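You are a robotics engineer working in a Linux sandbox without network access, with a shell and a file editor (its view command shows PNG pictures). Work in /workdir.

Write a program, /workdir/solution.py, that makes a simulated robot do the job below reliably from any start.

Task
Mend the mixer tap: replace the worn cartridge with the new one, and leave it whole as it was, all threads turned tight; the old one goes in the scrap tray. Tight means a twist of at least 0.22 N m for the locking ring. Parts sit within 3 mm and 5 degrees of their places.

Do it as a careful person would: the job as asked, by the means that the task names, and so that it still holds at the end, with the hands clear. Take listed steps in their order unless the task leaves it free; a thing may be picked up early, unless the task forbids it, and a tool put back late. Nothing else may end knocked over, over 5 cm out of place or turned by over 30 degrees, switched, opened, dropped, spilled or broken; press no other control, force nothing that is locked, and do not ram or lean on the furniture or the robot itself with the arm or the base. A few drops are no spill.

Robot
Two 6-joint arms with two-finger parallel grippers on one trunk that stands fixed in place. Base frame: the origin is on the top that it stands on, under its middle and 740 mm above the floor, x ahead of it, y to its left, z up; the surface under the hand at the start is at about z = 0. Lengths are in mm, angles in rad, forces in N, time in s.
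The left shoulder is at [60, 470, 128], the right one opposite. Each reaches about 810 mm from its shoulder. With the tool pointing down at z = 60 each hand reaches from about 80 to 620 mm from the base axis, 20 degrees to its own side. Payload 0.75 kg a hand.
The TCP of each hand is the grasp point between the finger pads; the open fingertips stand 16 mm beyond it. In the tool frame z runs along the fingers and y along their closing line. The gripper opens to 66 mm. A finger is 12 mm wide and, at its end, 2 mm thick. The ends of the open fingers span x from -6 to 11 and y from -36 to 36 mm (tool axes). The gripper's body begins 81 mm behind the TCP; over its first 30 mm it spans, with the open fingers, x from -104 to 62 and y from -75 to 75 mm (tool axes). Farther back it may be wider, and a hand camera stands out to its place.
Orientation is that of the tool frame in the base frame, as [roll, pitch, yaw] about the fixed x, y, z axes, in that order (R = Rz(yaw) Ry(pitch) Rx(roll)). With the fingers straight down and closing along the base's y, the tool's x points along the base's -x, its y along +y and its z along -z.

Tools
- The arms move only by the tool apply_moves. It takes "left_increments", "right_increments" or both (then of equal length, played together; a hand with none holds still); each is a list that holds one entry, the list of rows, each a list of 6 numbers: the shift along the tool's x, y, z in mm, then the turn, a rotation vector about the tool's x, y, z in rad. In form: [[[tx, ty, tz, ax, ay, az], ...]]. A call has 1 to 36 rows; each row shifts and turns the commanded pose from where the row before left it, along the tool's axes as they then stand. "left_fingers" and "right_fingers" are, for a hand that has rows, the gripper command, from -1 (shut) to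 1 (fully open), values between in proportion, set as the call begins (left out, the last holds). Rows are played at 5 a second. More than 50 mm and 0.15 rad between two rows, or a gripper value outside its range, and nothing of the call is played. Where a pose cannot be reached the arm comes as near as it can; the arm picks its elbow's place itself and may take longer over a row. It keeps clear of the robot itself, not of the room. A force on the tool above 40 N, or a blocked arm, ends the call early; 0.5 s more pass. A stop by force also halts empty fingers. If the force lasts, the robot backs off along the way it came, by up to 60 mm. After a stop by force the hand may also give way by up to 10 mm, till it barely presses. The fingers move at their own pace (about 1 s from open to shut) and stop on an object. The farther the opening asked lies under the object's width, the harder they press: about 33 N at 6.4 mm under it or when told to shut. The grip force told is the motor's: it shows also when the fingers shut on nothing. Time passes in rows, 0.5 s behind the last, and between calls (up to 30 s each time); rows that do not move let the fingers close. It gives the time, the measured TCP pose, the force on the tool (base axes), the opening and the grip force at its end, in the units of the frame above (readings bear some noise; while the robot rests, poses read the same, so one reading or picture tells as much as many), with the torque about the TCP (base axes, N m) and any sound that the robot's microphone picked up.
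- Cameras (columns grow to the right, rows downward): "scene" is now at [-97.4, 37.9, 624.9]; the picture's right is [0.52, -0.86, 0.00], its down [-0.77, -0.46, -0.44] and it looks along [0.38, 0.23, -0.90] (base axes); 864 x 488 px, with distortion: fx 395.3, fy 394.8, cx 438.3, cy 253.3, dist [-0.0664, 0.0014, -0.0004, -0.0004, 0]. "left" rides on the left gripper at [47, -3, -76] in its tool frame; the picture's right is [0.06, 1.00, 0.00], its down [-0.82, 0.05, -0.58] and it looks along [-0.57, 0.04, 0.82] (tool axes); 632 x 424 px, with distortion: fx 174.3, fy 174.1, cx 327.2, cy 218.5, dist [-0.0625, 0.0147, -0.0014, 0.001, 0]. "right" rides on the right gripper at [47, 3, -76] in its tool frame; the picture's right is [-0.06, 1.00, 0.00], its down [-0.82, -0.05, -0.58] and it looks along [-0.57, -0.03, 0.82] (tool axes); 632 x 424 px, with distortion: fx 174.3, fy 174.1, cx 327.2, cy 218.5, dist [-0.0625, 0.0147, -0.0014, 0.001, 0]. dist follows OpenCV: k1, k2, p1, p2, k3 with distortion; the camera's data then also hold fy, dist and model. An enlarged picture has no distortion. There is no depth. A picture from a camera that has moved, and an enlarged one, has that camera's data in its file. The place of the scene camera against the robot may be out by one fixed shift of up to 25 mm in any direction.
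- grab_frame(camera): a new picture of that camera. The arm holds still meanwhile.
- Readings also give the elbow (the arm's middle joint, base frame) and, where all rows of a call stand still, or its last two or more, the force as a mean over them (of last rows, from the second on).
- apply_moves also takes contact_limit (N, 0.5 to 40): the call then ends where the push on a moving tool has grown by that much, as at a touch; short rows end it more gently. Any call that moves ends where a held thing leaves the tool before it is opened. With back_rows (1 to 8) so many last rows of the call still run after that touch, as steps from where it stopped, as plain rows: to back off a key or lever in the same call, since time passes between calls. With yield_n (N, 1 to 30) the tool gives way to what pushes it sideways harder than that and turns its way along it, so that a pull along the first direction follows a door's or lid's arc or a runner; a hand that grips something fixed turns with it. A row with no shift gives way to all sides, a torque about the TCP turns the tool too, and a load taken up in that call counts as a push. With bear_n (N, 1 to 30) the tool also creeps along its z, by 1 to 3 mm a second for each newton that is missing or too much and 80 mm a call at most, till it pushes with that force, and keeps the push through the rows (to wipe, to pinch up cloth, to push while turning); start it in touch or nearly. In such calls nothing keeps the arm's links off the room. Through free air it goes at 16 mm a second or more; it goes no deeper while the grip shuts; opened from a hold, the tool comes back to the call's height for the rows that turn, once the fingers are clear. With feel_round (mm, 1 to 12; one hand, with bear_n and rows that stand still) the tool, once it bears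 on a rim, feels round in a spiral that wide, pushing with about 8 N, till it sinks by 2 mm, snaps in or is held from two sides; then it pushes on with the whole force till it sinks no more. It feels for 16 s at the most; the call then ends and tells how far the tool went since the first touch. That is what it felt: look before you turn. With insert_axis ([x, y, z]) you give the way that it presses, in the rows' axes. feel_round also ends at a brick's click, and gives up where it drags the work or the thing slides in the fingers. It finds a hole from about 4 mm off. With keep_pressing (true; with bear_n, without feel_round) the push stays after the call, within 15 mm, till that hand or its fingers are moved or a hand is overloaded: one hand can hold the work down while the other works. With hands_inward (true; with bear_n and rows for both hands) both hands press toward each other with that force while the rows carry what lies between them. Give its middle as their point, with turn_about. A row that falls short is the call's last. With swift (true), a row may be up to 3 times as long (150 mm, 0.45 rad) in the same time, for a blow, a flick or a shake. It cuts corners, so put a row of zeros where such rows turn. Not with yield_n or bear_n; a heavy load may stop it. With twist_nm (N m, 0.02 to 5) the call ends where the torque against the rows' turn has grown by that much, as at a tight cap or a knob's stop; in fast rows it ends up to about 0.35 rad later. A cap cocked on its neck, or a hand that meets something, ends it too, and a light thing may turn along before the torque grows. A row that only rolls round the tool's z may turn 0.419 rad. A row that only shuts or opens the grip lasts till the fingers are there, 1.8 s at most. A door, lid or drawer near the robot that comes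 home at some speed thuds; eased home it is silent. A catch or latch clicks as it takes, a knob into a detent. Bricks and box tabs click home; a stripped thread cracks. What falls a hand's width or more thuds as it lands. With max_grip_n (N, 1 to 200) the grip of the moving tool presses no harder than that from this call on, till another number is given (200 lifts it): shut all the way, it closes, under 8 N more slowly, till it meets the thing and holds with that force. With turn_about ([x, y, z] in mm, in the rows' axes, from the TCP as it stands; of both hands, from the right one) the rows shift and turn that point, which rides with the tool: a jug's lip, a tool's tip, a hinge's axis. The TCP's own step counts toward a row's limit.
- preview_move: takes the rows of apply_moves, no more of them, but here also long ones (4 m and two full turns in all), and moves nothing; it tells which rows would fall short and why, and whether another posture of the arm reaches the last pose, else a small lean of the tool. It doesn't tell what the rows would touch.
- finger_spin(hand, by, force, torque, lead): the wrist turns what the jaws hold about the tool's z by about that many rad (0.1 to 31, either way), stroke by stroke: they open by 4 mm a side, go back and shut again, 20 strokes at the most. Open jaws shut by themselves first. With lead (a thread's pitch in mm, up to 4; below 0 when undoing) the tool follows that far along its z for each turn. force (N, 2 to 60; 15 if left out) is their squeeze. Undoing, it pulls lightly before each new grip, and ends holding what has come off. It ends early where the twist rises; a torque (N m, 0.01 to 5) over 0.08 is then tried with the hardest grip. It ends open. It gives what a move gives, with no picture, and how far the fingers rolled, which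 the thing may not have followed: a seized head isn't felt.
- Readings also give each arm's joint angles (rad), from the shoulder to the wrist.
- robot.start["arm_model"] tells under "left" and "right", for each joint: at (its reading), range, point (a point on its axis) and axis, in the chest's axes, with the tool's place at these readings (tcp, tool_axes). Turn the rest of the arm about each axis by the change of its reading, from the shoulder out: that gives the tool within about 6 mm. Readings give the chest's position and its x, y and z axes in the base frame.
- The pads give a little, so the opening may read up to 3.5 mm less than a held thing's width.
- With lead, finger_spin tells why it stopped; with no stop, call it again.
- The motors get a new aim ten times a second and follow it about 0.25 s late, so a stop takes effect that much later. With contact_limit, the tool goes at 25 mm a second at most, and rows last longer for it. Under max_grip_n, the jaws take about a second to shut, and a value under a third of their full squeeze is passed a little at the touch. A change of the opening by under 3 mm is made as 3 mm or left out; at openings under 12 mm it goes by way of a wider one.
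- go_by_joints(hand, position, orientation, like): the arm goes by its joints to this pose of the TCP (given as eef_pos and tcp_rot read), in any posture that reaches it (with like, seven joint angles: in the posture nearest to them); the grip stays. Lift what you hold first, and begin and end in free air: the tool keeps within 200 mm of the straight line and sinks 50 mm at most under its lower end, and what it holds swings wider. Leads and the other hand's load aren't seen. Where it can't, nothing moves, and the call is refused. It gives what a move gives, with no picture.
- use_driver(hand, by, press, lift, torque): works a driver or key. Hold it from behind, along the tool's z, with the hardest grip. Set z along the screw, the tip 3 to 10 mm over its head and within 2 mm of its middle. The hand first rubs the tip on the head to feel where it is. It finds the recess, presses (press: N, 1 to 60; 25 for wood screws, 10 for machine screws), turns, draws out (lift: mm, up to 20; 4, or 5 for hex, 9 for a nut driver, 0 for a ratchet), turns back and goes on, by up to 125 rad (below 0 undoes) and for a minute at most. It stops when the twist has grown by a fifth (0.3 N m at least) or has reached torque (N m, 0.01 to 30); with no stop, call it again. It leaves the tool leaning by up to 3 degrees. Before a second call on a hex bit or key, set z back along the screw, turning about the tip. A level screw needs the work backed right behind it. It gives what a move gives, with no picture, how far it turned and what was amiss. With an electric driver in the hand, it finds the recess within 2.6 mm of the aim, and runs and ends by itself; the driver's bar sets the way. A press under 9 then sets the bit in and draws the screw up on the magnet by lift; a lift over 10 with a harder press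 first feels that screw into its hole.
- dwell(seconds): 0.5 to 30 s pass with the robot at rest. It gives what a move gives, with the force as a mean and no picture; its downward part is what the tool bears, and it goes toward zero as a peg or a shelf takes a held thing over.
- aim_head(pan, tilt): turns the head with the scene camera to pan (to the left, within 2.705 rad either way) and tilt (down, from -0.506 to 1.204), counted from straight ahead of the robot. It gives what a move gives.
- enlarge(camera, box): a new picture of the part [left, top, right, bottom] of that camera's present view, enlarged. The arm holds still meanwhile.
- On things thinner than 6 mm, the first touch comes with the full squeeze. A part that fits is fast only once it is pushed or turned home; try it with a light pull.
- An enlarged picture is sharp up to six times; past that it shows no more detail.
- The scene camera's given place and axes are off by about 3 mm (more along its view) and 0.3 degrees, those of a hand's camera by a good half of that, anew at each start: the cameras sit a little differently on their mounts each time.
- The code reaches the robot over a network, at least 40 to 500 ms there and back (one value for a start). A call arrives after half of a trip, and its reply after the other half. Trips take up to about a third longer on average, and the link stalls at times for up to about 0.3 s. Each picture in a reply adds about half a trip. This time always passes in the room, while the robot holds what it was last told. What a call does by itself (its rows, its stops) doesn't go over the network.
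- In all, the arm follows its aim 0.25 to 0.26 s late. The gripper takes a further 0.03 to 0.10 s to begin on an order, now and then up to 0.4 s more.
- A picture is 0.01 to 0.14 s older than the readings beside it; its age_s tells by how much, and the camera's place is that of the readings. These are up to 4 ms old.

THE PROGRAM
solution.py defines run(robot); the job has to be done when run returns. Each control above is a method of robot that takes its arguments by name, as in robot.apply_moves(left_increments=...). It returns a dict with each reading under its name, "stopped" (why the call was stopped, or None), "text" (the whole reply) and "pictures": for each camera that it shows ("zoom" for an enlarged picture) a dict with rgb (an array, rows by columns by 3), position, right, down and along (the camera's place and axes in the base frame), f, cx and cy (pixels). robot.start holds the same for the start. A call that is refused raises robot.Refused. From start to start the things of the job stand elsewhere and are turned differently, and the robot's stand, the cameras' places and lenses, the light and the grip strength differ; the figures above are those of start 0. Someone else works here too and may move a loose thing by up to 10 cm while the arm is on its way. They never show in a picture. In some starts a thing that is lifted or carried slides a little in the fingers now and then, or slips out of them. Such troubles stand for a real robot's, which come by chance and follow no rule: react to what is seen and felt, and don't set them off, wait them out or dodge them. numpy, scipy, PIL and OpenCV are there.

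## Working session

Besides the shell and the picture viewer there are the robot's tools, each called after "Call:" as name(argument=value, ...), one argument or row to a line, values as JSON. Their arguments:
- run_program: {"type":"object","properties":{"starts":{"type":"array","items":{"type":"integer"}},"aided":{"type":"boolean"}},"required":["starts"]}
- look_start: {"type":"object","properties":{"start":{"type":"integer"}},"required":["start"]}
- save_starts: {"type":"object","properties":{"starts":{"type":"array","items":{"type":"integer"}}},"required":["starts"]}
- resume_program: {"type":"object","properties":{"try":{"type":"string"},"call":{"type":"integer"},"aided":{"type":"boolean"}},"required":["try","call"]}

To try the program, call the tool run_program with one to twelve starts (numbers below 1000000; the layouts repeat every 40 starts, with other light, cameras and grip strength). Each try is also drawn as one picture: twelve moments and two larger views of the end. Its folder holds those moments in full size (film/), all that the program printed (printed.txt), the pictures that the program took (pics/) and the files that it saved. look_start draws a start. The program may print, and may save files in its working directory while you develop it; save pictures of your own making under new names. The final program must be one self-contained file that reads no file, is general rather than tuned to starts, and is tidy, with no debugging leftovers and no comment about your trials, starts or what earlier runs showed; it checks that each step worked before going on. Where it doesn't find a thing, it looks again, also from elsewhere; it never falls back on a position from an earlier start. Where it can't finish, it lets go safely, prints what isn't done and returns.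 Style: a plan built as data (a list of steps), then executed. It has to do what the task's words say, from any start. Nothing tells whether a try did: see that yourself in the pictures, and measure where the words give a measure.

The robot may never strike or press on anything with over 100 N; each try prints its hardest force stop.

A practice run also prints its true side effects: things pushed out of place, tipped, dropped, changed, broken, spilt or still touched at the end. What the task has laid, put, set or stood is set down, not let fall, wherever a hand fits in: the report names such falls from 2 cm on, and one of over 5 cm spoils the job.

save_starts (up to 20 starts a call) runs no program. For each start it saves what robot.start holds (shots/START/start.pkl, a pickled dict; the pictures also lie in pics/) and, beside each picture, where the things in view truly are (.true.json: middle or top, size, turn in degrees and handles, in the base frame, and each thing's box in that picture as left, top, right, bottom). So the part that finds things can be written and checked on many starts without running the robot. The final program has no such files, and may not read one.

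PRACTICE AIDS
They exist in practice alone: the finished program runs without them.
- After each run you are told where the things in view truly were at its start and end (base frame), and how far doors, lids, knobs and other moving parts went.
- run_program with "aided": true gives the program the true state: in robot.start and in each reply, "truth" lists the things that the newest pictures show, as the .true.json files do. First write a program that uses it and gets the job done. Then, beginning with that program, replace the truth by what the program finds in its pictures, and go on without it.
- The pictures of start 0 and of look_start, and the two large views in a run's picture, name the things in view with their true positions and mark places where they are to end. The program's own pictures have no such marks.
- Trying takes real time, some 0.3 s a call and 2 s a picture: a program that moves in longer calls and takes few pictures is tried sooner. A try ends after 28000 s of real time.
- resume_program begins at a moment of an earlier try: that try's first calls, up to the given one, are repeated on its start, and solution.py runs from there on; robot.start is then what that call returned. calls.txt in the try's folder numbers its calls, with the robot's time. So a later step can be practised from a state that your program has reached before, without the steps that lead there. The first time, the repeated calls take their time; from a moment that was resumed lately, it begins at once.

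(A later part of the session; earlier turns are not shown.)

```bash
cd /workdir; sed -n 331,900p src/70_job*; cat src/80_plan*; cat dev_tail.py
```

```text
            hand.press(-force)
            if hand.tool[2, 3] > level + 2.5:
                return
        raise Trouble("the %s does not come off" % part.name)

    def unscrew(self):
        hand = self.hand
        rise = self.grip_on_tap(RING, -STROKE)
        for _ in range(8):
            start = hand.angles[5]
            for _ in range(3):
                turn = min(STROKE - hand.angles[5], 2 * STROKE / 3)
                hand.roll(-turn, 0, -PITCH * turn)
            rise = min(rise + PITCH * (hand.angles[5] - start), THREAD)
            if rise > THREAD - 0.6:
                level = hand.tool[2, 3]
                hand.move(raised(hand.tool, 8), 3)
                if hand.tool[2, 3] > level + 4.5:
                    return
            self.take_new_hold(-STROKE, rise)
        raise Trouble("the locking ring does not come off")

    def take_off(self, part):
        """Loosen a part and lift it clear of the tap."""
        hand = self.hand
        if part is RING:
            self.unscrew()
        else:
            self.pull_loose(part)
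        hand.part, self.places[part] = part, self.tap
        clear = upright([*self.tap[:2, 3], part.seat + part.clear], yaw_of(hand.tool @ hand.held))
        if not any(hand.move(clear @ inverse(hand.held), 3) or hand.width < 4 for _ in range(3)):
            raise Trouble("the %s is stuck on the tap" % part.name)
        self.check_hold(hand)

    def bring_over(self, part, gap):
        """Fetch a part and hold it exactly that far above its seat. Gives the tool's pose for the seated part."""
        hand = self.hand
        self.fetch(hand, part)
        if part is RING:
            yaws = [self.yaw_on_tap(STROKE) - yaw_of(inverse(hand.held))] if hand.held[2, 2] < -0.992 else []
        else:
            yaws = [0] if part is LEVER else [0, np.pi]
        seats = [self.seat(part) @ upright([0, 0, 0], yaw) for yaw in yaws]
        seats = [seat for seat in seats if all(hand.reaches(raised(seat, z) @ inverse(hand.held)) for z in (0, gap))]
        if not seats:
            raise Trouble("the %s cannot be brought to its seat in this grip" % part.name)
        seat = min(seats, key=lambda seat: abs(hand.true.solve(seat @ inverse(hand.held))[5]))
        if not self.carry(hand, raised(seat, gap + 6)):
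            raise Trouble("it cannot be seen how the %s lies in the fingers" % part.name)
        hand.settle(raised(seat, gap) @ inverse(hand.held), 0.4)
        return seat @ inverse(hand.held)

    def push(self, most):
        """Push harder and harder. True as soon as the part is heard to snap in."""
        hand, snapped = self.hand, False
        for force in np.arange(3, most + 1, 2):
            hand.press(force)
            snapped = "snap" in hand.heard
            if snapped:
                break
        hand.press(0)
        return snapped

    def leave_on_tap(self, part, play):
        self.places.pop(part, None)
        self.let_go(self.hand, part)
        if not self.is_seated(part, play):
            raise Trouble("the %s does not sit right" % part.name)

    def tighten(self, rise):
        """Turn the ring, which stands that far over its seat, down till the twist is there."""
        hand, turned = self.hand, 0.0
        for _ in range(150):
            if -hand.twist > TIGHT:
                return hand.press(0)
            left = rise / PITCH - turned
            if hand.angles[5] < 0.1 - STROKE or length((hand.tool - self.tap)[:2, 3]) > 3.5:
                self.take_new_hold(STROKE, max(left, 0) * PITCH)
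            before = hand.angles[5]
            if -hand.twist < 0.2:
                turn = min(np.clip(left - 1.8, 0.15, 0.9), before + STROKE, 0.04 + max(turned, 0))
                hand.roll(turn, 3, PITCH * turn, twist_nm=0.6)
            else:
                hand.roll(0.02)
            turned += before - hand.angles[5]
        raise Trouble("the locking ring does not get tight")

    def free_hands(self):
        """After trouble: put down what is carried, open the fingers and lift the hands."""
        for hand in self.hands:
            if hand.part is not None and hand.fingers(0) < 4:
                self.places[hand.part], hand.part = upright([*hand.tool[:2, 3], 0]), None
            if hand.part is not None:
                hand.move(backed(hand.tool, np.clip(TRAVEL - 15 - hand.tool[2, 3], 0, 60)), 4)
                self.put_aside(hand, [hand])
            if hand.tool[2, 3] < TRAVEL - 30:
                hand.press(0)
                hand.fingers(min(hand.width + 20, 66))
                hand.move(backed(hand.tool, TRAVEL - 20 - hand.tool[2, 3]), 8)

    # -- the steps of the plan

    def find_tap(self):
        for aim in HEAD_AIMS:
            self.tap = find_block(self.head.aim(*aim))
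            if self.tap is not None:
                break
        else:
            raise Trouble("the tap is not in sight")
        hub = placed(self.tap, [0, 0, HUB_TOP])
        close = self.head.look(around(hub, 70))
        mark = find_mark(close, hub, 70)
        if mark is not None:
            self.tap = at_height(mark_pose(close, mark, HUB_TOP), 0)
        able = [hand for hand in self.hands if hand.reaches(pointing_down(hub + [0, 0, 20], hand.yaw_for(hub, 0)))]
        if not able:
            raise Trouble("neither arm reaches the tap")
        goal = self.tray if self.search_tray() else self.tap
        self.hand = min(able, key=lambda hand: length(goal[:2, 3] - hand.chain.shoulder))

    def calibrate(self):
        hand, calibration, overview = self.hand, Calibration(self.hand), self.head.look()
        calibration.origin = self.tap
        self.withdraw(self.other(hand))
        for wrist, aside, height in [(0, 0, 255), (-2.1, 20, 236), (0, 20, 236), (2.1, 20, 236),
                                     (1, 0, 250), (-1, 10, 250), (2.8, 0, 240)]:
            middle = calibration.tap[:3, 3]
            yaw = hand.yaw_for(middle, wrist)
            hand.travel(pointing_down(middle + rotation([0, 0, yaw]) @ [-aside / 2, aside, height], yaw), height)
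            if not calibration.fingers:
                calibration.add_fingers(hand.look(finger_edges(hand.width)[0]))
            calibration.add_tap(hand.look(np.vstack([around(middle + [0, 0, BLOCK_TOP], 105), around(middle + [0, 0, HUB_TOP], 30)])))
            if calibration.agreeing() >= 4:
                break
        else:
            raise Trouble("the pictures of the tap do not agree")
        self.head.shift = calibration.tap[:3, 3] - self.tap[:3, 3]
        overview.pose = frame(self.head.shift) @ overview.pose
        self.tap = calibration.tap
        self.table = Table(overview, self.tap)

    def find_new(self):
        pose = self.spot(self.hand, NEW, self.tap, 260)
        if pose is None:
            self.search(self.hand, NEW)
        else:
            self.places[NEW] = pose

    def remove(self, part):
        if self.is_on_tap(part):
            self.take_off(part)
        elif self.hand.part is not part:
            self.search(self.hand, part)
        if self.hand.part is part:
            self.put_aside(self.hand, [self.hand])

    def scrap_worn(self):
        if self.tray is None and not self.search_tray():
            raise Trouble("the scrap tray is not in sight")
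        for _ in range(5):
            plain = inverse(WORN.grip_at(np.eye(4), 0))
            able = [hand for hand in (self.hand, self.other(self.hand)) if self.stance(hand, WORN, plain, self.tray_places()) is not None]
            if not able:
                raise Trouble("the scrap tray cannot be reached")
            hand = able[0]
            self.fetch(hand, WORN)
            pose = self.stance(hand, WORN, hand.held, self.tray_places())
            if pose is None:
                raise Trouble("the scrap tray cannot be reached in this grip")
            self.carry(hand, raised(pose, 45))
            if not self.see_tray(hand):
                hand.move(at_height(hand.tool, TRAVEL - 10))
                if not self.see_tray(hand):
                    self.search_tray()
            elif self.in_tray(pose, 32):
                self.set_down(hand, pose)
                self.see_tray(hand)
                if self.in_tray(self.places[WORN], 15):
                    return
        raise Trouble("the worn cartridge is not in the scrap tray")

    def fit_new(self):
        hand = self.hand
        if self.is_on_tap(NEW) and self.is_seated(NEW, 4.5):
            return
        tool = self.bring_over(NEW, 38)
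        hand.lower(raised(tool, 1), 2, 10)
        self.push(7)
        if hand.tool[2, 3] > tool[2, 3] + 5.5:
            raise Trouble("the new cartridge does not go in")
        self.leave_on_tap(NEW, 4.5)

    def fit_ring(self):
        hand = self.hand
        if self.is_on_tap(RING) and self.is_seated(RING, 1.5):
            rise = self.grip_on_tap(RING, STROKE)
        else:
            tool, rise = self.bring_over(RING, 55), THREAD
            hand.lower(tool, 2.5, 6)
            if hand.tool[2, 3] > tool[2, 3] + THREAD + 4:
                raise Trouble("the locking ring does not go over the cartridge")
            hand.part = None
            del self.places[RING]
        self.tighten(rise)
        self.leave_on_tap(RING, 1.5)

    def fit_lever(self):
        tool = self.bring_over(LEVER, 30)
        self.hand.lower(raised(tool, 2), 2.5, 10)
        if not self.push(33):
            raise Trouble("the lever does not snap on")
        self.leave_on_tap(LEVER, 2)

    def finish(self):
        for hand in self.hands:
            self.withdraw(hand)


PLAN = [
    ("find the tap", Job.find_tap),
    ("measure the arm against the tap", Job.calibrate),
    ("find the new cartridge", Job.find_new),
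    ("pull the lever off and put it aside", Job.remove, LEVER),
    ("unscrew the locking ring and put it aside", Job.remove, RING),
    ("pull the worn cartridge out and put it in the scrap tray", Job.scrap_worn),
    ("put the new cartridge in", Job.fit_new),
    ("screw the locking ring tight", Job.fit_ring),
    ("push the lever on", Job.fit_lever),
    ("take the hands away", Job.finish),
]
ATTEMPTS = 4


def attempt(robot, action, *arguments):
    """Do an action. False, with the reason printed, if it ran into trouble."""
    try:
        action(*arguments)
        return True
    except (Trouble, robot.Refused) as trouble:
        print("Trouble: %s." % trouble)
        return False


def run(robot):
    job = Job(robot)
    for number, (_, step, *arguments) in enumerate(PLAN):
        for _ in range(ATTEMPTS):
            if attempt(robot, step, job, *arguments):
                break
            attempt(robot, job.free_hands)
        else:
            attempt(robot, job.finish)
            print("Not done: %s." % "; ".join(name for name, *_ in PLAN[number:]))
            return
    print("The tap is mended.")


# ================= development harness (not part of the final program)
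import pickle as _pickle, sys as _sys, time as _time, traceback as _tb
np.set_printoptions(precision=2, suppress=True, linewidth=200)
_log = open('log.txt', 'w'); _G = {'n': 0, 'truth': {}, 'clock': 0, 'views': [], 'job': None, 'matches': []}
def log(*a): print(*a, file=_log, flush=True)
def _who(skip=2):
    names = []; f = _sys._getframe(skip)
    while f and f.f_code.co_name not in ('run', '_run', '<module>', 'attempt'):
        names.append(f.f_code.co_name); f = f.f_back
    return '/'.join(n for n in names[::-1] if not n.startswith('_') and not n.startswith('<'))
class _Rec:
    def __init__(s, robot):
        s._r = robot; s.start = robot.start; s.Refused = robot.Refused; s.f = open('rec.pkl', 'wb'); s.keep('start', {}, robot.start, '')
    def keep(s, name, kw, r, who):
        d = {k: v for k, v in r.items() if k != 'pictures'}
        d['pictures'] = {c: {k: v for k, v in p.items() if k != 'rgb'} for c, p in r.get('pictures', {}).items()}
        _pickle.dump((name, kw, d, who), s.f); s.f.flush(); _G['clock'] = r.get('clock', _G['clock']); _G['reply'] = r
        if r.get('truth') and name not in ('apply_moves',):
            tr = r['truth']; lists = [tr] if isinstance(tr, list) else [v['things'] if isinstance(v, dict) else v for v in tr.values()]
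            for L in lists:
                for t in L:
                    if isinstance(t, dict) and 'centre' in t: _G['truth'][t['name']] = t
    def __getattr__(s, name):
        def call(**kw):
            r = getattr(s._r, name)(**kw); _G['n'] += 1; s.keep(name, kw, r, _who())
            if name == 'preview_move' and 'every row is in reach' not in r['text']: log('   preview:', r['text'][:300])
            return r
        return call
_play0 = Hand._play
def _play(self, rows, **options):
    ok = _play0(self, rows, **options); t = self.tool; job = _G['job']; p = t[:3, 3]
    if job.tap is not None and length(p[:2] - job.tap[:2, 3]) < 40: p = placed(inverse(job.tap), p)
    log('%4d %6.1f %s %-44s p%7.1f%7.1f%7.1f tilt%4.1f q6%5.2f F%5.1f%5.1f%6.1f tw%5.2f w%5.1f %s %s' % (_G['n'], _G['clock'], self.side[0], _who()[-44:], *p, np.degrees(np.arccos(min(1, -t[2, 2]))), self.angles[5], *self.force, self.twist, self.width, self.stopped or '', self.heard[:90]))
    return ok
Hand._play = _play
_look0 = Eye.look
def _look(self, points=None):
    view = _look0(self, points); job = _G['job']; hand = self if isinstance(self, Hand) else None; view.n = _G['n']
    _G['views'].append(dict(n=_G['n'], who=_who(2), pose=view.pose, angles=view.angles, tool=hand and hand.tool, width=hand and hand.width, mount=hand and hand.mount, side=self.side, truth=dict(_G['truth']), tap=job.tap, wood=self.wood, places={p.name: v for p, v in job.places.items()}, held=hand and hand.held))
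    _pickle.dump(_G['views'], open('views.pkl', 'wb')); log('%4d        picture %s %s' % (_G['n'], self.side, _who(2)))
    return view
Eye.look = _look
def _wrap(name):
    f0 = getattr(Match, name)
    def _f(self, *a):
        t = _time.process_time(); self.share = 0; pose = f0(self, *a); guess = a[0] if name == 'standing' else a[0] @ a[1]
        _G['matches'].append(dict(n=self.view.n, kind=name, part=self.part.name, args=a, pose=pose, share=self.share, who=_who(2))); _pickle.dump(_G['matches'], open('matches.pkl', 'wb'))
        text = 'none'
        if pose is not None:
            d = inverse(guess) @ pose; text = 'at %s off %s turn %s' % (pose[:3, 3].round(1), d[:3, 3].round(1), np.degrees(rotation_vector(d)).round(1))
            if _who(2).endswith('on_tap'): d = inverse(_G['job'].seat(self.part)) @ pose; text = 'seat %s turn %s' % (d[:3, 3].round(1), np.degrees(rotation_vector(d)).round(1))
            if name == 'in_fingers': text += ' held %s' % (inverse(a[0]) @ pose)[:3, 3].round(1)
        log('%4d        MATCH %s %s share %.2f %s (%.1f s)' % (self.view.n, _who(2), self.part.name, self.share, text, _time.process_time() - t))
        return pose
    setattr(Match, name, _f)
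_wrap('standing'); _wrap('in_fingers')
_init0 = Job.__init__
def _init(self, robot): _G['job'] = self; _init0(self, robot)
Job.__init__ = _init
_ag0 = Calibration.agreeing
def _ag(c):
    a = _ag0(c)
    if len(c.sights) >= 4: log('CAL dq', np.degrees(c.values[:5]), 'mount', c.values[5:8], np.degrees(c.values[8:11]), 'lift %.1f' % c.values[14], 'tap', c.tap[:2, 3], '%.1f' % np.degrees(yaw_of(c.tap)), 'agree', a, len(c.sights))
    return a
Calibration.agreeing = _ag
_ref0 = Match.refine
def _ref(self, *a):
    pose, share = _ref0(self, *a); self.share = max(getattr(self, 'share', 0), share); return pose, share
Match.refine = _ref
_tray0 = Job.see_tray
def _tray(self, eye):
    ok = _tray0(self, eye); log('TRAY', eye.side, ok, None if self.tray is None else (self.tray[:2, 3], round(np.degrees(yaw_of(self.tray))))); return ok
Job.see_tray = _tray
_ti0 = Trouble.__init__
def _ti(self, *a): _ti0(self, *a); log('%4d        TROUBLE %s: %s' % (_G['n'], _who(2), a[0]))
Trouble.__init__ = _ti
_run0 = run
def run(robot):
    t = _time.time()
    try: _run0(_Rec(robot))
    except Exception: log(_tb.format_exc()); print(_tb.format_exc()[-600:])
    print('calls', _G['n'], 'clock', _G['clock'], 'real %.0f' % (_time.time() - t))
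```

Call:
run_program(
  starts=[56,57,58,59,80,81,82,83,84,85,86,88],
  aided=true,
)

```text
start 56: the program ran to its end; ended at 942 s after 746 calls; force stops 0; side effects: none; picture: runs/022_start56/film.png
truly, at the start (base frame, mm): new cartridge middle [9.0, 281.0, 34.0], turned 69.0 degrees; locking ring middle [170.0, -30.0, 141.0], turned -90.0 degrees; tap lever middle [170.0, 8.0, 177.0], turned -90.0 degrees; tray top [160.0, 239.0, 4.0], turned -97.0 degrees; scrap tray middle [160.0, 239.0, 13.0], turned -97.0 degrees
truly, at the end (base frame, mm): new cartridge middle [169.0, -30.0, 146.0], turned 90.0 degrees; locking ring middle [170.0, -30.0, 141.0], turned -142.0 degrees; tap lever middle [-142.0, -61.0, 17.0], turned 77.0 degrees; worn cartridge middle [148.0, 249.0, 38.0], turned -157.0 degrees; tray top [160.0, 239.0, 4.0], turned -97.0 degrees; scrap tray middle [160.0, 239.0, 13.0], turned -97.0 degrees
Trouble: the left arm was stopped on its way (stopped in row 7 (left hand): the held thing left the tool; the commanded pose is now the measured one).
Trouble: the lever is not to be found.
Trouble: the lever is not to be found.
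Trouble: the lever is not to be found.
Not done: push the lever on; take the hands away.
calls 746 clock 942.4 real 1046

start 57: the program ran to its end; ended at 570 s after 422 calls; force stops 0; side effects: none; picture: runs/022_start57/film.png
truly, at the start (base frame, mm): new cartridge middle [58.0, 119.0, 34.0], turned 26.0 degrees; locking ring middle [170.0, -30.0, 141.0], turned -90.0 degrees; tap lever middle [170.0, 8.0, 177.0], turned -90.0 degrees; tray top [195.0, 278.0, 4.0], turned 31.0 degrees; scrap tray middle [195.0, 278.0, 13.0], turned 31.0 degrees
truly, at the end (base frame, mm): new cartridge middle [169.0, -31.0, 146.0], turned -91.0 degrees; locking ring middle [170.0, -30.0, 141.0], turned 171.0 degrees; tap lever middle [170.0, 8.0, 177.0], turned -90.0 degrees; worn cartridge middle [188.0, 286.0, 38.0], turned -10.0 degrees; tray top [195.0, 278.0, 4.0], turned 31.0 degrees; scrap tray middle [195.0, 278.0, 13.0], turned 31.0 degrees
The tap is mended.
calls 422 clock 569.5 real 668

start 58: the program ran to its end; ended at 680 s after 401 calls; force stops 1, the hardest at 40 N; side effects: none; picture: runs/022_start58/film.png
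truly, at the start (base frame, mm): new cartridge middle [240.0, 222.0, 34.0], turned 131.0 degrees; locking ring middle [320.0, 20.0, 141.0], turned -90.0 degrees; tap lever middle [320.0, 58.0, 177.0], turned -90.0 degrees; tray top [224.0, 399.0, 4.0], turned -115.0 degrees; scrap tray middle [224.0, 399.0, 13.0], turned -115.0 degrees; leaflet middle [563.0, 120.0, 133.0], turned -86.0 degrees
truly, at the end (base frame, mm): new cartridge middle [320.0, 20.0, 146.0], turned 89.0 degrees; locking ring middle [320.0, 20.0, 141.0], turned -175.0 degrees; tap lever middle [320.0, 58.0, 177.0], turned -90.0 degrees; worn cartridge middle [230.0, 401.0, 38.0], turned -45.0 degrees; tray top [224.0, 399.0, 4.0], turned -115.0 degrees; scrap tray middle [224.0, 399.0, 13.0], turned -115.0 degrees; shelf stud box middle [110.0, 670.0, 14.0], turned -172.0 degrees
The tap is mended.
calls 401 clock 680.3 real 758

start 59: the program ran to its end; ended at 374 s after 277 calls; force stops 0; side effects: none; picture: runs/022_start59/film.png
truly, at the start (base frame, mm): new cartridge middle [30.0, 112.0, 34.0], turned 8.0 degrees; locking ring middle [170.0, -30.0, 141.0], turned -90.0 degrees; tap lever middle [170.0, 8.0, 177.0], turned -90.0 degrees; tray top [145.0, 229.0, 4.0], turned -75.0 degrees; leaflet middle [369.0, 58.0, 133.0], turned -88.0 degrees; scrap tray middle [145.0, 229.0, 13.0], turned -75.0 degrees
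truly, at the end (base frame, mm): new cartridge middle [169.0, -30.0, 146.0], turned -90.0 degrees; locking ring middle [208.0, 388.0, 12.0], turned 74.0 degrees; tap lever middle [-47.0, 238.0, 23.0], turned -13.0 degrees; worn cartridge middle [140.0, 249.0, 38.0], turned -161.0 degrees; tray top [145.0, 229.0, 4.0], turned -75.0 degrees; scrap tray middle [145.0, 229.0, 13.0], turned -75.0 degrees
Trouble: the left hand met something.
Trouble: the left hand met something.
Trouble: the left hand met something.
Trouble: the left hand met something.
Not done: screw the locking ring tight; push the lever on; take the hands away.
calls 277 clock 374.1 real 443

start 80: the program ran to its end; ended at 561 s after 412 calls; force stops 0; side effects: none; picture: runs/022_start80/film.png
truly, at the start (base frame, mm): new cartridge middle [401.0, 157.0, 34.0], turned 57.0 degrees; locking ring middle [320.0, 20.0, 141.0], turned -90.0 degrees; tap lever middle [320.0, 58.0, 177.0], turned -90.0 degrees; tray top [227.0, 398.0, 4.0], turned -119.0 degrees; scrap tray middle [227.0, 398.0, 13.0], turned -119.0 degrees; leaflet middle [577.0, 167.0, 133.0], turned -85.0 degrees
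truly, at the end (base frame, mm): new cartridge middle [320.0, 21.0, 146.0], turned -90.0 degrees; locking ring middle [320.0, 20.0, 141.0], turned 128.0 degrees; tap lever middle [320.0, 58.0, 177.0], turned -90.0 degrees; worn cartridge middle [233.0, 413.0, 38.0], turned -43.0 degrees; tray top [227.0, 398.0, 4.0], turned -119.0 degrees; scrap tray middle [227.0, 398.0, 13.0], turned -119.0 degrees; shelf stud box middle [110.0, 670.0, 14.0], turned -172.0 degrees
Trouble: the locking ring slipped out.
The tap is mended.
calls 412 clock 561.3 real 696

start 81: the program ran to its end; ended at 342 s after 224 calls; force stops 0; side effects: none; picture: runs/022_start81/film.png
truly, at the start (base frame, mm): new cartridge middle [260.0, -45.0, 34.0], turned 21.0 degrees; locking ring middle [130.0, 130.0, 141.0], turned 90.0 degrees; tap lever middle [130.0, 92.0, 177.0], turned 90.0 degrees; tray top [115.0, -262.0, 4.0], turned 89.0 degrees; shelf stud box middle [340.0, -520.0, 14.0], turned 8.0 degrees; scrap tray middle [115.0, -262.0, 13.0], turned 89.0 degrees
truly, at the end (base frame, mm): new cartridge middle [260.0, -45.0, 34.0], turned 21.0 degrees; locking ring middle [331.0, 144.0, 12.0], turned -108.0 degrees; tap lever middle [264.0, 304.0, 23.0], turned 146.0 degrees; worn cartridge middle [283.0, -174.0, 34.0], turned 161.0 degrees; tray top [115.0, -262.0, 4.0], turned 89.0 degrees; shelf stud box middle [340.0, -520.0, 14.0], turned 8.0 degrees; scrap tray middle [115.0, -262.0, 13.0], turned 89.0 degrees
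Trouble: the scrap tray cannot be reached.
Trouble: the scrap tray cannot be reached.
Trouble: the scrap tray cannot be reached.
Trouble: the scrap tray cannot be reached.
Not done: pull the worn cartridge out and put it in the scrap tray; put the new cartridge in; screw the locking ring tight; push the lever on; take the hands away.
calls 224 clock 342.2 real 428

start 82: the program ran to its end; ended at 1072 s after 581 calls; force stops 0; side effects: none; picture: runs/022_start82/film.png
truly, at the start (base frame, mm): new cartridge middle [186.0, 109.0, 34.0], turned -157.0 degrees; locking ring middle [320.0, 20.0, 141.0], turned -90.0 degrees; tap lever middle [320.0, 58.0, 177.0], turned -90.0 degrees; tray top [257.0, 315.0, 4.0], turned 1.0 degrees; scrap tray middle [257.0, 315.0, 13.0], turned 1.0 degrees; leaflet middle [578.0, 78.0, 133.0], turned -77.0 degrees
truly, at the end (base frame, mm): new cartridge middle [123.0, 74.0, 18.0], turned 120.0 degrees; locking ring middle [430.0, 394.0, 12.0], turned 91.0 degrees; tap lever middle [88.0, 242.0, 23.0], turned -51.0 degrees; worn cartridge middle [255.0, 321.0, 38.0], turned 34.0 degrees; tray top [257.0, 315.0, 4.0], turned 1.0 degrees; scrap tray middle [257.0, 315.0, 13.0], turned 1.0 degrees; shelf stud box middle [110.0, 670.0, 14.0], turned -172.0 degrees
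Trouble: the left arm was stopped on its way (stopped in row 8 (left hand): the held thing left the tool; the commanded pose is now the measured one).
Trouble: the new cartridge is not to be found.
Trouble: the new cartridge is not to be found.
Trouble: the new cartridge is not to be found.
Not done: put the new cartridge in; screw the locking ring tight; push the lever on; take the hands away.
calls 581 clock 1072.1 real 1313

start 83: the program ran to its end; ended at 503 s after 385 calls; force stops 0; side effects: none; picture: runs/022_start83/film.png
truly, at the start (base frame, mm): new cartridge middle [165.0, 53.0, 34.0], turned -118.0 degrees; locking ring middle [320.0, 20.0, 141.0], turned -90.0 degrees; tap lever middle [320.0, 58.0, 177.0], turned -90.0 degrees; tray top [161.0, 272.0, 4.0], turned 89.0 degrees; scrap tray middle [161.0, 272.0, 13.0], turned 89.0 degrees; leaflet middle [552.0, 92.0, 133.0], turned -72.0 degrees
truly, at the end (base frame, mm): new cartridge middle [320.0, 20.0, 146.0], turned -90.0 degrees; locking ring middle [320.0, 20.0, 141.0], turned -157.0 degrees; tap lever middle [320.0, 58.0, 177.0], turned -90.0 degrees; worn cartridge middle [175.0, 287.0, 38.0], turned -82.0 degrees; tray top [161.0, 272.0, 4.0], turned 89.0 degrees; scrap tray middle [161.0, 272.0, 13.0], turned 89.0 degrees; shelf stud box middle [110.0, 670.0, 14.0], turned -172.0 degrees
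The tap is mended.
calls 385 clock 503.3 real 639

start 84: the program ran to its end; ended at 505 s after 403 calls; force stops 0; side effects: none; picture: runs/022_start84/film.png
truly, at the start (base frame, mm): new cartridge middle [89.0, 113.0, 34.0], turned 2.0 degrees; locking ring middle [170.0, -30.0, 141.0], turned -90.0 degrees; tap lever middle [170.0, 8.0, 177.0], turned -90.0 degrees; tray top [116.0, 251.0, 4.0], turned -83.0 degrees; scrap tray middle [116.0, 251.0, 13.0], turned -83.0 degrees
truly, at the end (base frame, mm): locking ring middle [170.0, -30.0, 141.0], turned -159.0 degrees; tap lever middle [169.0, 8.0, 177.0], turned -89.0 degrees; worn cartridge middle [111.0, 251.0, 38.0], turned -144.0 degrees; tray top [116.0, 251.0, 4.0], turned -83.0 degrees; scrap tray middle [116.0, 251.0, 13.0], turned -83.0 degrees
The tap is mended.
calls 403 clock 505.4 real 599

start 85: the program ran to its end; ended at 515 s after 400 calls; force stops 0; side effects: none; picture: runs/022_start85/film.png
truly, at the start (base frame, mm): new cartridge middle [102.0, 237.0, 34.0], turned -61.0 degrees; locking ring middle [320.0, 20.0, 141.0], turned -90.0 degrees; tap lever middle [320.0, 58.0, 177.0], turned -90.0 degrees; tray top [287.0, 282.0, 4.0], turned -49.0 degrees; scrap tray middle [287.0, 282.0, 13.0], turned -49.0 degrees
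truly, at the end (base frame, mm): new cartridge middle [320.0, 20.0, 146.0], turned 90.0 degrees; locking ring middle [320.0, 20.0, 141.0], turned 136.0 degrees; tap lever middle [320.0, 58.0, 177.0], turned -90.0 degrees; worn cartridge middle [302.0, 296.0, 38.0], turned -75.0 degrees; tray top [287.0, 282.0, 4.0], turned -49.0 degrees; scrap tray middle [287.0, 282.0, 13.0], turned -49.0 degrees; shelf stud box middle [110.0, 670.0, 14.0], turned -172.0 degrees
The tap is mended.
calls 400 clock 515.2 real 642

start 86: the program ran to its end; ended at 565 s after 370 calls; force stops 1, the hardest at 40 N; side effects: none; picture: runs/022_start86/film.png
truly, at the start (base frame, mm): new cartridge middle [169.0, 197.0, 34.0], turned 134.0 degrees; locking ring middle [320.0, 20.0, 141.0], turned -90.0 degrees; tap lever middle [320.0, 58.0, 177.0], turned -90.0 degrees; tray top [310.0, 290.0, 4.0], turned -55.0 degrees; scrap tray middle [310.0, 290.0, 13.0], turned -55.0 degrees
truly, at the end (base frame, mm): locking ring middle [320.0, 20.0, 141.0], turned 43.0 degrees; tap lever middle [320.0, 58.0, 177.0], turned -90.0 degrees; worn cartridge middle [316.0, 308.0, 38.0], turned -8.0 degrees; tray top [310.0, 290.0, 4.0], turned -55.0 degrees; scrap tray middle [310.0, 290.0, 13.0], turned -55.0 degrees; shelf stud box middle [110.0, 670.0, 14.0], turned -172.0 degrees
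The tap is mended.
calls 370 clock 565.0 real 677

start 88: the program ran to its end; ended at 575 s after 401 calls; force stops 0; side effects: none; picture: runs/022_start88/film.png
truly, at the start (base frame, mm): new cartridge middle [75.0, 299.0, 34.0], turned -66.0 degrees; locking ring middle [170.0, -30.0, 141.0], turned -90.0 degrees; tap lever middle [170.0, 8.0, 177.0], turned -90.0 degrees; tray top [54.0, 147.0, 4.0], turned -15.0 degrees; leaflet middle [383.0, 68.0, 133.0], turned -75.0 degrees; scrap tray middle [54.0, 147.0, 13.0], turned -15.0 degrees
truly, at the end (base frame, mm): new cartridge middle [169.0, -30.0, 146.0], turned 90.0 degrees; locking ring middle [170.0, -30.0, 141.0], turned 170.0 degrees; tap lever middle [170.0, 8.0, 177.0], turned -90.0 degrees; worn cartridge middle [62.0, 150.0, 38.0], turned -70.0 degrees; tray top [54.0, 147.0, 4.0], turned -15.0 degrees
The tap is mended.
calls 401 clock 574.7 real 694
```

```bash
cd /workdir; cat lg.py; python3 lg.py 022 59 . 225 280 | cut -c1-190
```

```text
import sys,re
# lg.py run start pattern [from to]
run,s=sys.argv[1:3]; pat=sys.argv[3] if len(sys.argv)>3 else ''; lo,hi=(map(int,sys.argv[4:6]) if len(sys.argv)>5 else (0,99999)); n=0
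for l in open(f'runs/{run}_start{s}/log.txt'):
    l=l.rstrip(); m=re.match(r' *(\d+) ',l)
    if m: n=int(m[1])
    if lo<=n<=hi and re.search(pat,l):
        if m and re.match(r' *\d+ +[\d.]+ [lr] ',l): l='%d %s %s%s'%(n,l[12],'/'.join(l[14:58].split()[0].split('/')[-3:])[-24:],re.sub(' +',' ',l[58:])); l=re.sub(r'stopped in row \d+ \(\w+ hand\): (.{0,40}).*?(heard.*)?$',r'STOP \1 \2',l)
        print(re.sub(' +',' ',l)[:200])
226 l search/travel/follow p 280.8 388.4 212.4 tilt 0.8 q6 0.30 F 5.7 -3.1 5.8 tw-0.01 w 65.6
 227 picture left fit_ring/bring_over/fetch/pick/search/spot
 228 picture left fit_ring/bring_over/fetch/pick/search/spot
 228 MATCH fit_ring/bring_over/fetch/pick/search/spot locking ring share 0.87 at [280.7 389.7 -3.9] off [ 1. -1. -3.9] turn [ 0.7 0.5 -0. ] (0.4 s)
229 l pick/travel/follow p 283.4 389.3 212.7 tilt 0.9 q6 0.29 F -2.1 0.0 -1.3 tw-0.00 w 65.6
230 l pick/move/follow p 281.5 389.2 56.1 tilt 1.0 q6 0.29 F 2.3 0.5 5.4 tw-0.04 w 65.6
 231 picture left fit_ring/bring_over/fetch/pick
 231 MATCH fit_ring/bring_over/fetch/pick locking ring share 0.05 none (0.4 s)
232 l pick/move/follow p 284.3 388.8 209.6 tilt 1.4 q6 0.29 F -0.4 -1.2 -8.8 tw-0.03 w 65.6
233 l fetch/pick/fingers p 284.2 388.2 210.4 tilt 1.6 q6 0.29 F 2.7 -1.0 3.7 tw-0.02 w 65.6
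234 l search/travel/follow p 284.1 389.5 212.6 tilt 1.3 q6 0.29 F 3.4 -0.3 6.5 tw 0.05 w 65.6
 235 picture left fit_ring/bring_over/fetch/pick/search/spot
 236 picture left fit_ring/bring_over/fetch/pick/search/spot
 236 MATCH fit_ring/bring_over/fetch/pick/search/spot locking ring share 0.94 at [214.7 392.9 -3.8] off [ 1.4 -0.9 -3.8] turn [-0.6 -0.4 -0. ] (0.3 s)
237 l pick/travel/follow p 214.9 393.5 212.6 tilt 0.8 q6 1.45 F 6.3 -3.9 6.2 tw-0.00 w 65.6
238 l pick/move/follow p 214.9 392.9 62.1 tilt 0.9 q6 1.44 F 0.4 -1.3 7.9 tw-0.01 w 65.6 out of reach
 239 picture left fit_ring/bring_over/fetch/pick
 239 MATCH fit_ring/bring_over/fetch/pick locking ring share 0.78 at [214.3 392.5 -3. ] off [-0.5 0.1 0.8] turn [-0.2 0.5 -0.1] (0.4 s)
240 l grasp/settle/nudge p 214.6 393.0 61.6 tilt 0.8 q6 1.44 F -0.8 0.9 5.0 tw 0.01 w 65.6 out of reach
 240 TROUBLE fit_ring/bring_over/fetch/pick/grasp/settle: the left hand met something
241 l free_hands/press p 214.5 392.9 61.2 tilt 0.9 q6 1.44 F -1.1 0.7 5.1 tw 0.01 w 65.6
242 l free_hands/fingers p 214.5 392.9 61.1 tilt 0.8 q6 1.45 F 0.8 0.4 6.5 tw 0.00 w 65.6
243 l free_hands/move/follow p 214.7 392.6 206.1 tilt 1.1 q6 1.46 F -1.6 -1.2 -7.8 tw-0.04 w 65.6
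244 l fetch/pick/fingers p 214.4 391.9 206.6 tilt 1.1 q6 1.46 F 0.2 2.3 6.7 tw-0.01 w 65.6
245 l search/travel/follow p 214.3 392.4 209.3 tilt 1.2 q6 1.45 F 6.9 -4.8 6.2 tw-0.03 w 65.6
 246 picture left fit_ring/bring_over/fetch/pick/search/spot
 247 picture left fit_ring/bring_over/fetch/pick/search/spot
 247 MATCH fit_ring/bring_over/fetch/pick/search/spot locking ring share 0.90 at [214.3 393. -3.8] off [ 0.5 0.3 -3.8] turn [-0.1 0.3 0. ] (0.4 s)
248 l pick/travel/follow p 215.4 393.9 207.6 tilt 1.2 q6 1.44 F 4.2 -1.8 0.0 tw-0.00 w 65.6
249 l pick/move/follow p 213.5 394.0 64.5 tilt 0.9 q6 1.44 F 0.2 0.1 7.0 tw-0.02 w 65.6 out of reach
 250 picture left fit_ring/bring_over/fetch/pick
 250 MATCH fit_ring/bring_over/fetch/pick locking ring share 0.79 at [214.2 392. -3.2] off [-0.9 -0.5 0.6] turn [-0.1 -0.1 -0. ] (0.4 s)
251 l grasp/settle/nudge p 213.7 393.9 63.9 tilt 0.9 q6 1.44 F 1.4 0.8 7.1 tw-0.01 w 65.6 out of reach
 251 TROUBLE fit_ring/bring_over/fetch/pick/grasp/settle: the left hand met something
252 l free_hands/press p 212.9 393.4 63.4 tilt 1.0 q6 1.45 F 2.7 0.5 6.6 tw 0.03 w 65.6
253 l free_hands/fingers p 212.7 393.4 63.2 tilt 1.0 q6 1.45 F 1.6 1.2 6.4 tw 0.05 w 65.6
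254 l free_hands/move/follow p 214.8 393.6 206.0 tilt 2.0 q6 1.44 F -0.7 -0.5 -8.8 tw 0.01 w 65.6
255 l fetch/pick/fingers p 214.6 393.0 206.4 tilt 2.1 q6 1.44 F 1.2 -2.7 5.9 tw-0.04 w 65.6
256 l search/travel/follow p 214.4 394.9 209.9 tilt 1.5 q6 1.43 F 7.0 -5.1 6.7 tw-0.00 w 65.6
 257 picture left fit_ring/bring_over/fetch/pick/search/spot
 258 picture left fit_ring/bring_over/fetch/pick/search/spot
 258 MATCH fit_ring/bring_over/fetch/pick/search/spot locking ring share 0.90 at [214.4 392.7 -3.9] off [ 0.8 0.3 -3.9] turn [ 0. 0.2 -0. ] (0.4 s)
259 l pick/travel/follow p 214.9 395.5 208.5 tilt 1.5 q6 1.42 F -2.6 0.2 -5.1 tw-0.04 w 65.6
260 l pick/move/follow p 213.5 394.0 64.8 tilt 1.5 q6 1.43 F 1.4 0.7 7.6 tw-0.04 w 65.6 out of reach
 261 picture left fit_ring/bring_over/fetch/pick
 261 MATCH fit_ring/bring_over/fetch/pick locking ring share 0.78 at [214.2 392.2 -3.2] off [-0.5 -0.1 0.7] turn [-0.1 -0.1 0. ] (0.4 s)
262 l grasp/settle/nudge p 213.4 394.0 64.5 tilt 1.5 q6 1.43 F 0.5 -0.9 6.9 tw-0.01 w 65.6 out of reach
 262 TROUBLE fit_ring/bring_over/fetch/pick/grasp/settle: the left hand met something
263 l free_hands/press p 212.7 393.3 64.2 tilt 1.8 q6 1.43 F 2.3 -0.4 2.8 tw 0.11 w 65.6
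264 l free_hands/fingers p 212.4 392.0 64.2 tilt 2.1 q6 1.43 F 1.0 -1.9 1.2 tw 0.06 w 65.6
265 l free_hands/move/follow p 214.4 394.7 209.0 tilt 2.6 q6 1.44 F -2.5 -0.8 -9.5 tw-0.04 w 65.6
266 l fetch/pick/fingers p 213.9 393.6 209.7 tilt 2.7 q6 1.44 F 4.6 -0.6 3.8 tw 0.01 w 65.6
267 l search/travel/follow p 213.5 394.3 212.5 tilt 1.5 q6 1.44 F 7.1 -4.4 7.0 tw-0.02 w 65.6
 268 picture left fit_ring/bring_over/fetch/pick/search/spot
 269 picture left fit_ring/bring_over/fetch/pick/search/spot
 269 MATCH fit_ring/bring_over/fetch/pick/search/spot locking ring share 0.90 at [214.3 392.8 -4.1] off [ 0.6 0.2 -4.1] turn [ 0. 0.1 -0. ] (0.4 s)
270 l pick/travel/follow p 214.0 395.5 211.1 tilt 1.6 q6 1.43 F -1.1 -0.6 -2.3 tw-0.01 w 65.6
271 l pick/move/follow p 214.6 392.4 63.1 tilt 1.6 q6 1.43 F 1.3 -0.4 6.2 tw 0.08 w 65.6 out of reach
 272 picture left fit_ring/bring_over/fetch/pick
 272 MATCH fit_ring/bring_over/fetch/pick locking ring share 0.80 at [214.2 392.2 -3. ] off [-0.6 -0.2 1.1] turn [-0. -0.2 -0. ] (0.3 s)
273 l grasp/settle/nudge p 214.0 392.8 62.6 tilt 1.6 q6 1.43 F 1.5 0.3 6.8 tw 0.00 w 65.6 out of reach
 273 TROUBLE fit_ring/bring_over/fetch/pick/grasp/settle: the left hand met something
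274 l free_hands/press p 213.5 392.0 62.2 tilt 1.8 q6 1.44 F 3.4 -0.8 -1.1 tw 0.00 w 65.6
275 l free_hands/fingers p 212.9 391.4 62.4 tilt 1.8 q6 1.45 F 3.5 -0.4 0.8 tw 0.09 w 65.6
276 l free_hands/move/follow p 212.8 393.8 209.2 tilt 2.3 q6 1.45 F -2.2 -1.2 -8.5 tw-0.04 w 65.6
277 l withdraw/travel/follow p 297.0 435.8 325.3 tilt 0.4 q6 0.16 F -8.4 0.1 -10.6 tw-0.06 w 65.6
```

```bash
cd /workdir; python3 lg.py 022 81 'TRAY|TROUBLE|MATCH|CAL' | cut -c1-200; python3 lg.py 022 81 . 195 230 | cut -c1-170
```

```text
TRAY scene True (array([ 122.85, -253.69]), 90)
CAL dq [-0.03 0.02 -2.1 -1.81 4.38] mount [-0.85 1.02 -0.05] [0.08 0.01 0.4 ] lift 2.7 tap [138.8 133.12] -89.5 agree 4 4
 26 MATCH find_new/spot new cartridge share 0.13 none (0.4 s)
 27 MATCH find_new/spot new cartridge share 0.34 none (0.4 s)
 28 MATCH find_new/spot new cartridge share 0.09 none (0.4 s)
 30 MATCH find_new/search/lookouts/spot new cartridge share 0.87 at [267.8 -40.5 6.7] off [ 0.1 -6. 6.7] turn [ -0.5 0.4 -69.5] (0.4 s)
 34 MATCH find_new/search/spot new cartridge share 0.90 at [270.8 -40.6 2.3] off [-0.2 -0.1 2.3] turn [-0.1 0.2 20.9] (0.3 s)
 38 MATCH remove/take_off/pull_loose/grip_on_tap/see_on_tap lever share 0.91 seat [-0.6 0.2 1. ] turn [ 0.1 -0. 0.1] (0.1 s)
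 57 MATCH remove/take_off/check_hold lever share 1.00 at [138.6 133.3 183.2] off [-0.6 0.4 -1.4] turn [ 0. -0.2 0.4] held [ 0.9 0.1 23.1] (0.3 s)
 61 MATCH remove/put_aside/carry/check_hold lever share 0.92 at [238. 329.8 30.8] off [-0.1 -0.2 -0.4] turn [-0.3 -0.1 -0.1] held [ 1. -0.1 23.5] (0.4 s)
 77 MATCH remove/take_off/unscrew/grip_on_tap/see_on_tap locking ring share 0.76 seat [-0.4 -0. 0.7] turn [ 0.4 -0.5 0. ] (0.3 s)
 125 MATCH remove/take_off/check_hold locking ring share 0.90 at [138.7 132.7 187. ] off [-0.4 0.4 0.6] turn [ 0.4 -0. -0. ] held [ 0.4 -0. 19.4] (1.1 s)
 129 MATCH remove/put_aside/carry/check_hold locking ring share 0.92 at [339.8 148.9 31.4] off [ 0.1 -0.3 -0.4] turn [-0. 0.1 0. ] held [ 0.2 0.2 19.8] (1.0 s)
 145 MATCH scrap_worn/fetch/take_off/pull_loose/grip_on_tap/see_on_tap worn cartridge share 0.75 seat [0.2 0.3 2.2] turn [0. 0.1 0.2] (0.8 s)
 159 MATCH scrap_worn/fetch/take_off/check_hold worn cartridge share 0.88 at [140.5 132.9 153.6] off [0. 0.7 0.4] turn [ 0.1 -0.4 -0. ] held [-0.5 0. 59. ] (1.4 s)
 163 MATCH scrap_worn/fetch/put_aside/carry/check_hold worn cartridge share 0.90 at [281.6 31.7 29.9] off [-0.1 0.2 -0.9] turn [-0. -0.1 -0.1] held [-0.5 0.2 59.9] (1.3 s)
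 179 MATCH scrap_worn/fetch/pick/search/spot worn cartridge share 0.75 at [268.6 27.3 -1.5] off [-0.2 -0.1 -1.5] turn [ 0.2 -0.2 -2.3] (0.8 s)
 182 MATCH scrap_worn/fetch/pick worn cartridge share 0.82 at [267.9 28.7 0.6] off [-0.2 1.8 0.6] turn [0.1 0.1 0.3] (0.8 s)
 200 MATCH scrap_worn/fetch/pick/check_hold worn cartridge share 0.87 at [268.1 29.6 34.6] off [-1. 0.4 0.1] turn [ 0.3 -0.1 0. ] held [-1.1 1.5 59.3] (1.4 s)
 202 MATCH scrap_worn/carry/check_hold worn cartridge share 0.90 at [ 133.4 -227.5 48.2] off [ 0.1 -0.1 -0.7] turn [ 0. 0. -0.] held [-0.9 1.5 60. ] (1.5 s)
TRAY right True (array([ 112.9 , -256.17]), 90)
 203 TROUBLE scrap_worn: the scrap tray cannot be reached
 208 MATCH free_hands/put_aside/carry/check_hold worn cartridge share 0.88 at [ 280.2 -170.3 31.4] off [ 0. 0.2 -0.6] turn [-0.1 -0.2 0.1] held [-1.1 1.4 60.6] (1.5 s)
 223 TROUBLE scrap_worn: the scrap tray cannot be reached
 223 TROUBLE scrap_worn: the scrap tray cannot be reached
 223 TROUBLE scrap_worn: the scrap tray cannot be reached
195 r grasp/settle/nudge p 268.7 29.0 60.6 tilt 0.3 q6 0.15 F -2.2 -5.1 -0.2 tw 0.08 w 40.0
196 r grasp/settle/nudge p 268.2 29.1 60.4 tilt 0.4 q6 0.15 F 1.4 3.1 1.7 tw-0.02 w 40.0
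197 r pick/grasp/fingers p 268.2 28.5 60.1 tilt 0.4 q6 0.15 F 6.1 16.3 4.7 tw 0.00 w 20.5
198 r pick/move/follow p 268.4 28.5 66.1 tilt 0.7 q6 0.15 F -1.0 -2.8 -6.3 tw-0.03 w 20.5
199 r pick/move/follow p 268.7 28.9 93.9 tilt 0.9 q6 0.15 F 0.2 0.7 -6.4 tw 0.02 w 20.5
 200 picture right scrap_worn/fetch/pick/check_hold
 200 MATCH scrap_worn/fetch/pick/check_hold worn cartridge share 0.87 at [268.1 29.6 34.6] off [-1. 0.4 0.1] turn [ 0.3 -0.1 0. ] held [-1.1 1.5 59.3] (1.4 s)
201 r carry/travel/follow p 133.0 -228.9 108.2 tilt 0.3 q6 0.80 F -1.6 1.0 5.1 tw 0.01 w 20.5
 202 picture right scrap_worn/carry/check_hold
 202 MATCH scrap_worn/carry/check_hold worn cartridge share 0.90 at [ 133.4 -227.5 48.2] off [ 0.1 -0.1 -0.7] turn [ 0. 0. -0.] held [-0.9 1.5 60. ] (1.5 s)
 203 picture right scrap_worn/see_tray
TRAY right True (array([ 112.9 , -256.17]), 90)
 203 TROUBLE scrap_worn: the scrap tray cannot be reached
204 r free_hands/fingers p 134.0 -229.4 105.9 tilt 0.6 q6 0.80 F 3.8 8.5 -2.0 tw 0.01 w 20.5
205 r free_hands/move/follow p 134.0 -230.6 163.8 tilt 0.7 q6 0.80 F 2.2 0.7 -8.0 tw 0.02 w 20.5
 206 picture scene free_hands/put_aside/parking
207 r carry/travel/follow p 281.1 -170.8 91.9 tilt 0.6 q6-0.79 F 0.2 1.6 5.7 tw 0.05 w 20.5
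 208 picture right free_hands/put_aside/carry/check_hold
 208 MATCH free_hands/put_aside/carry/check_hold worn cartridge share 0.88 at [ 280.2 -170.3 31.4] off [ 0. 0.2 -0.6] turn [-0.1 -0.2 0.1] held [-1.1 1.4 60.6] (1.5 s)
209 r set_down/move/follow p 282.3 -170.6 73.7 tilt 0.4 q6-0.79 F 0.7 1.9 4.9 tw-0.01 w 20.5
210 r set_down/settle/nudge p 281.8 -170.6 70.4 tilt 0.4 q6-0.80 F 2.0 1.3 4.5 tw-0.05 w 20.5
211 r set_down/lower/nudge p 281.2 -170.6 68.7 tilt 0.4 q6-0.79 F 1.7 -0.5 3.6 tw 0.02 w 20.5
212 r set_down/lower/nudge p 281.3 -170.5 67.0 tilt 0.4 q6-0.80 F 1.5 1.6 4.7 tw-0.02 w 20.5
213 r set_down/lower/nudge p 281.7 -170.3 64.9 tilt 0.4 q6-0.80 F 1.9 1.6 5.6 tw 0.04 w 20.5
214 r set_down/lower/nudge p 281.4 -170.4 63.1 tilt 0.4 q6-0.80 F 2.3 2.2 5.5 tw 0.09 w 20.5
215 r set_down/lower/nudge p 281.1 -171.0 60.1 tilt 0.4 q6-0.80 F 2.3 1.4 5.8 tw 0.05 w 20.5
216 r set_down/lower/nudge p 281.2 -171.0 59.8 tilt 0.3 q6-0.80 F -2.6 -3.0 9.7 tw-0.01 w 20.5
217 r set_down/lower/nudge p 281.8 -170.3 59.7 tilt 0.4 q6-0.80 F 1.3 1.4 14.8 tw 0.00 w 20.5
218 r put_aside/set_down/press p 281.9 -171.0 60.0 tilt 0.3 q6-0.80 F -2.9 -3.1 -3.9 tw-0.01 w 20.5
219 r set_down/let_go/fingers p 282.3 -171.2 60.1 tilt 0.3 q6-0.80 F 1.1 2.7 -0.7 tw 0.06 w 39.7
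220 r let_go/move/follow p 282.3 -171.3 95.7 tilt 0.5 q6-0.80 F 0.6 0.1 -8.6 tw 0.01 w 39.7
221 r free_hands/press p 282.2 -171.1 96.0 tilt 0.5 q6-0.80 F 1.7 3.0 -0.8 tw 0.05 w 39.7
222 r free_hands/fingers p 282.3 -171.2 96.0 tilt 0.5 q6-0.80 F 1.7 3.5 -0.8 tw 0.03 w 59.7
223 r free_hands/move/follow p 281.6 -169.0 211.9 tilt 0.6 q6-0.80 F 0.8 -1.4 -6.9 tw-0.08 w 59.7
 223 TROUBLE scrap_worn: the scrap tray cannot be reached
 223 TROUBLE scrap_worn: the scrap tray cannot be reached
 223 TROUBLE scrap_worn: the scrap tray cannot be reached
224 r withdraw/travel/follow p 299.2 -434.6 325.6 tilt 0.4 q6 0.13 F -1.2 0.6 -3.0 tw-0.03 w 59.7
```

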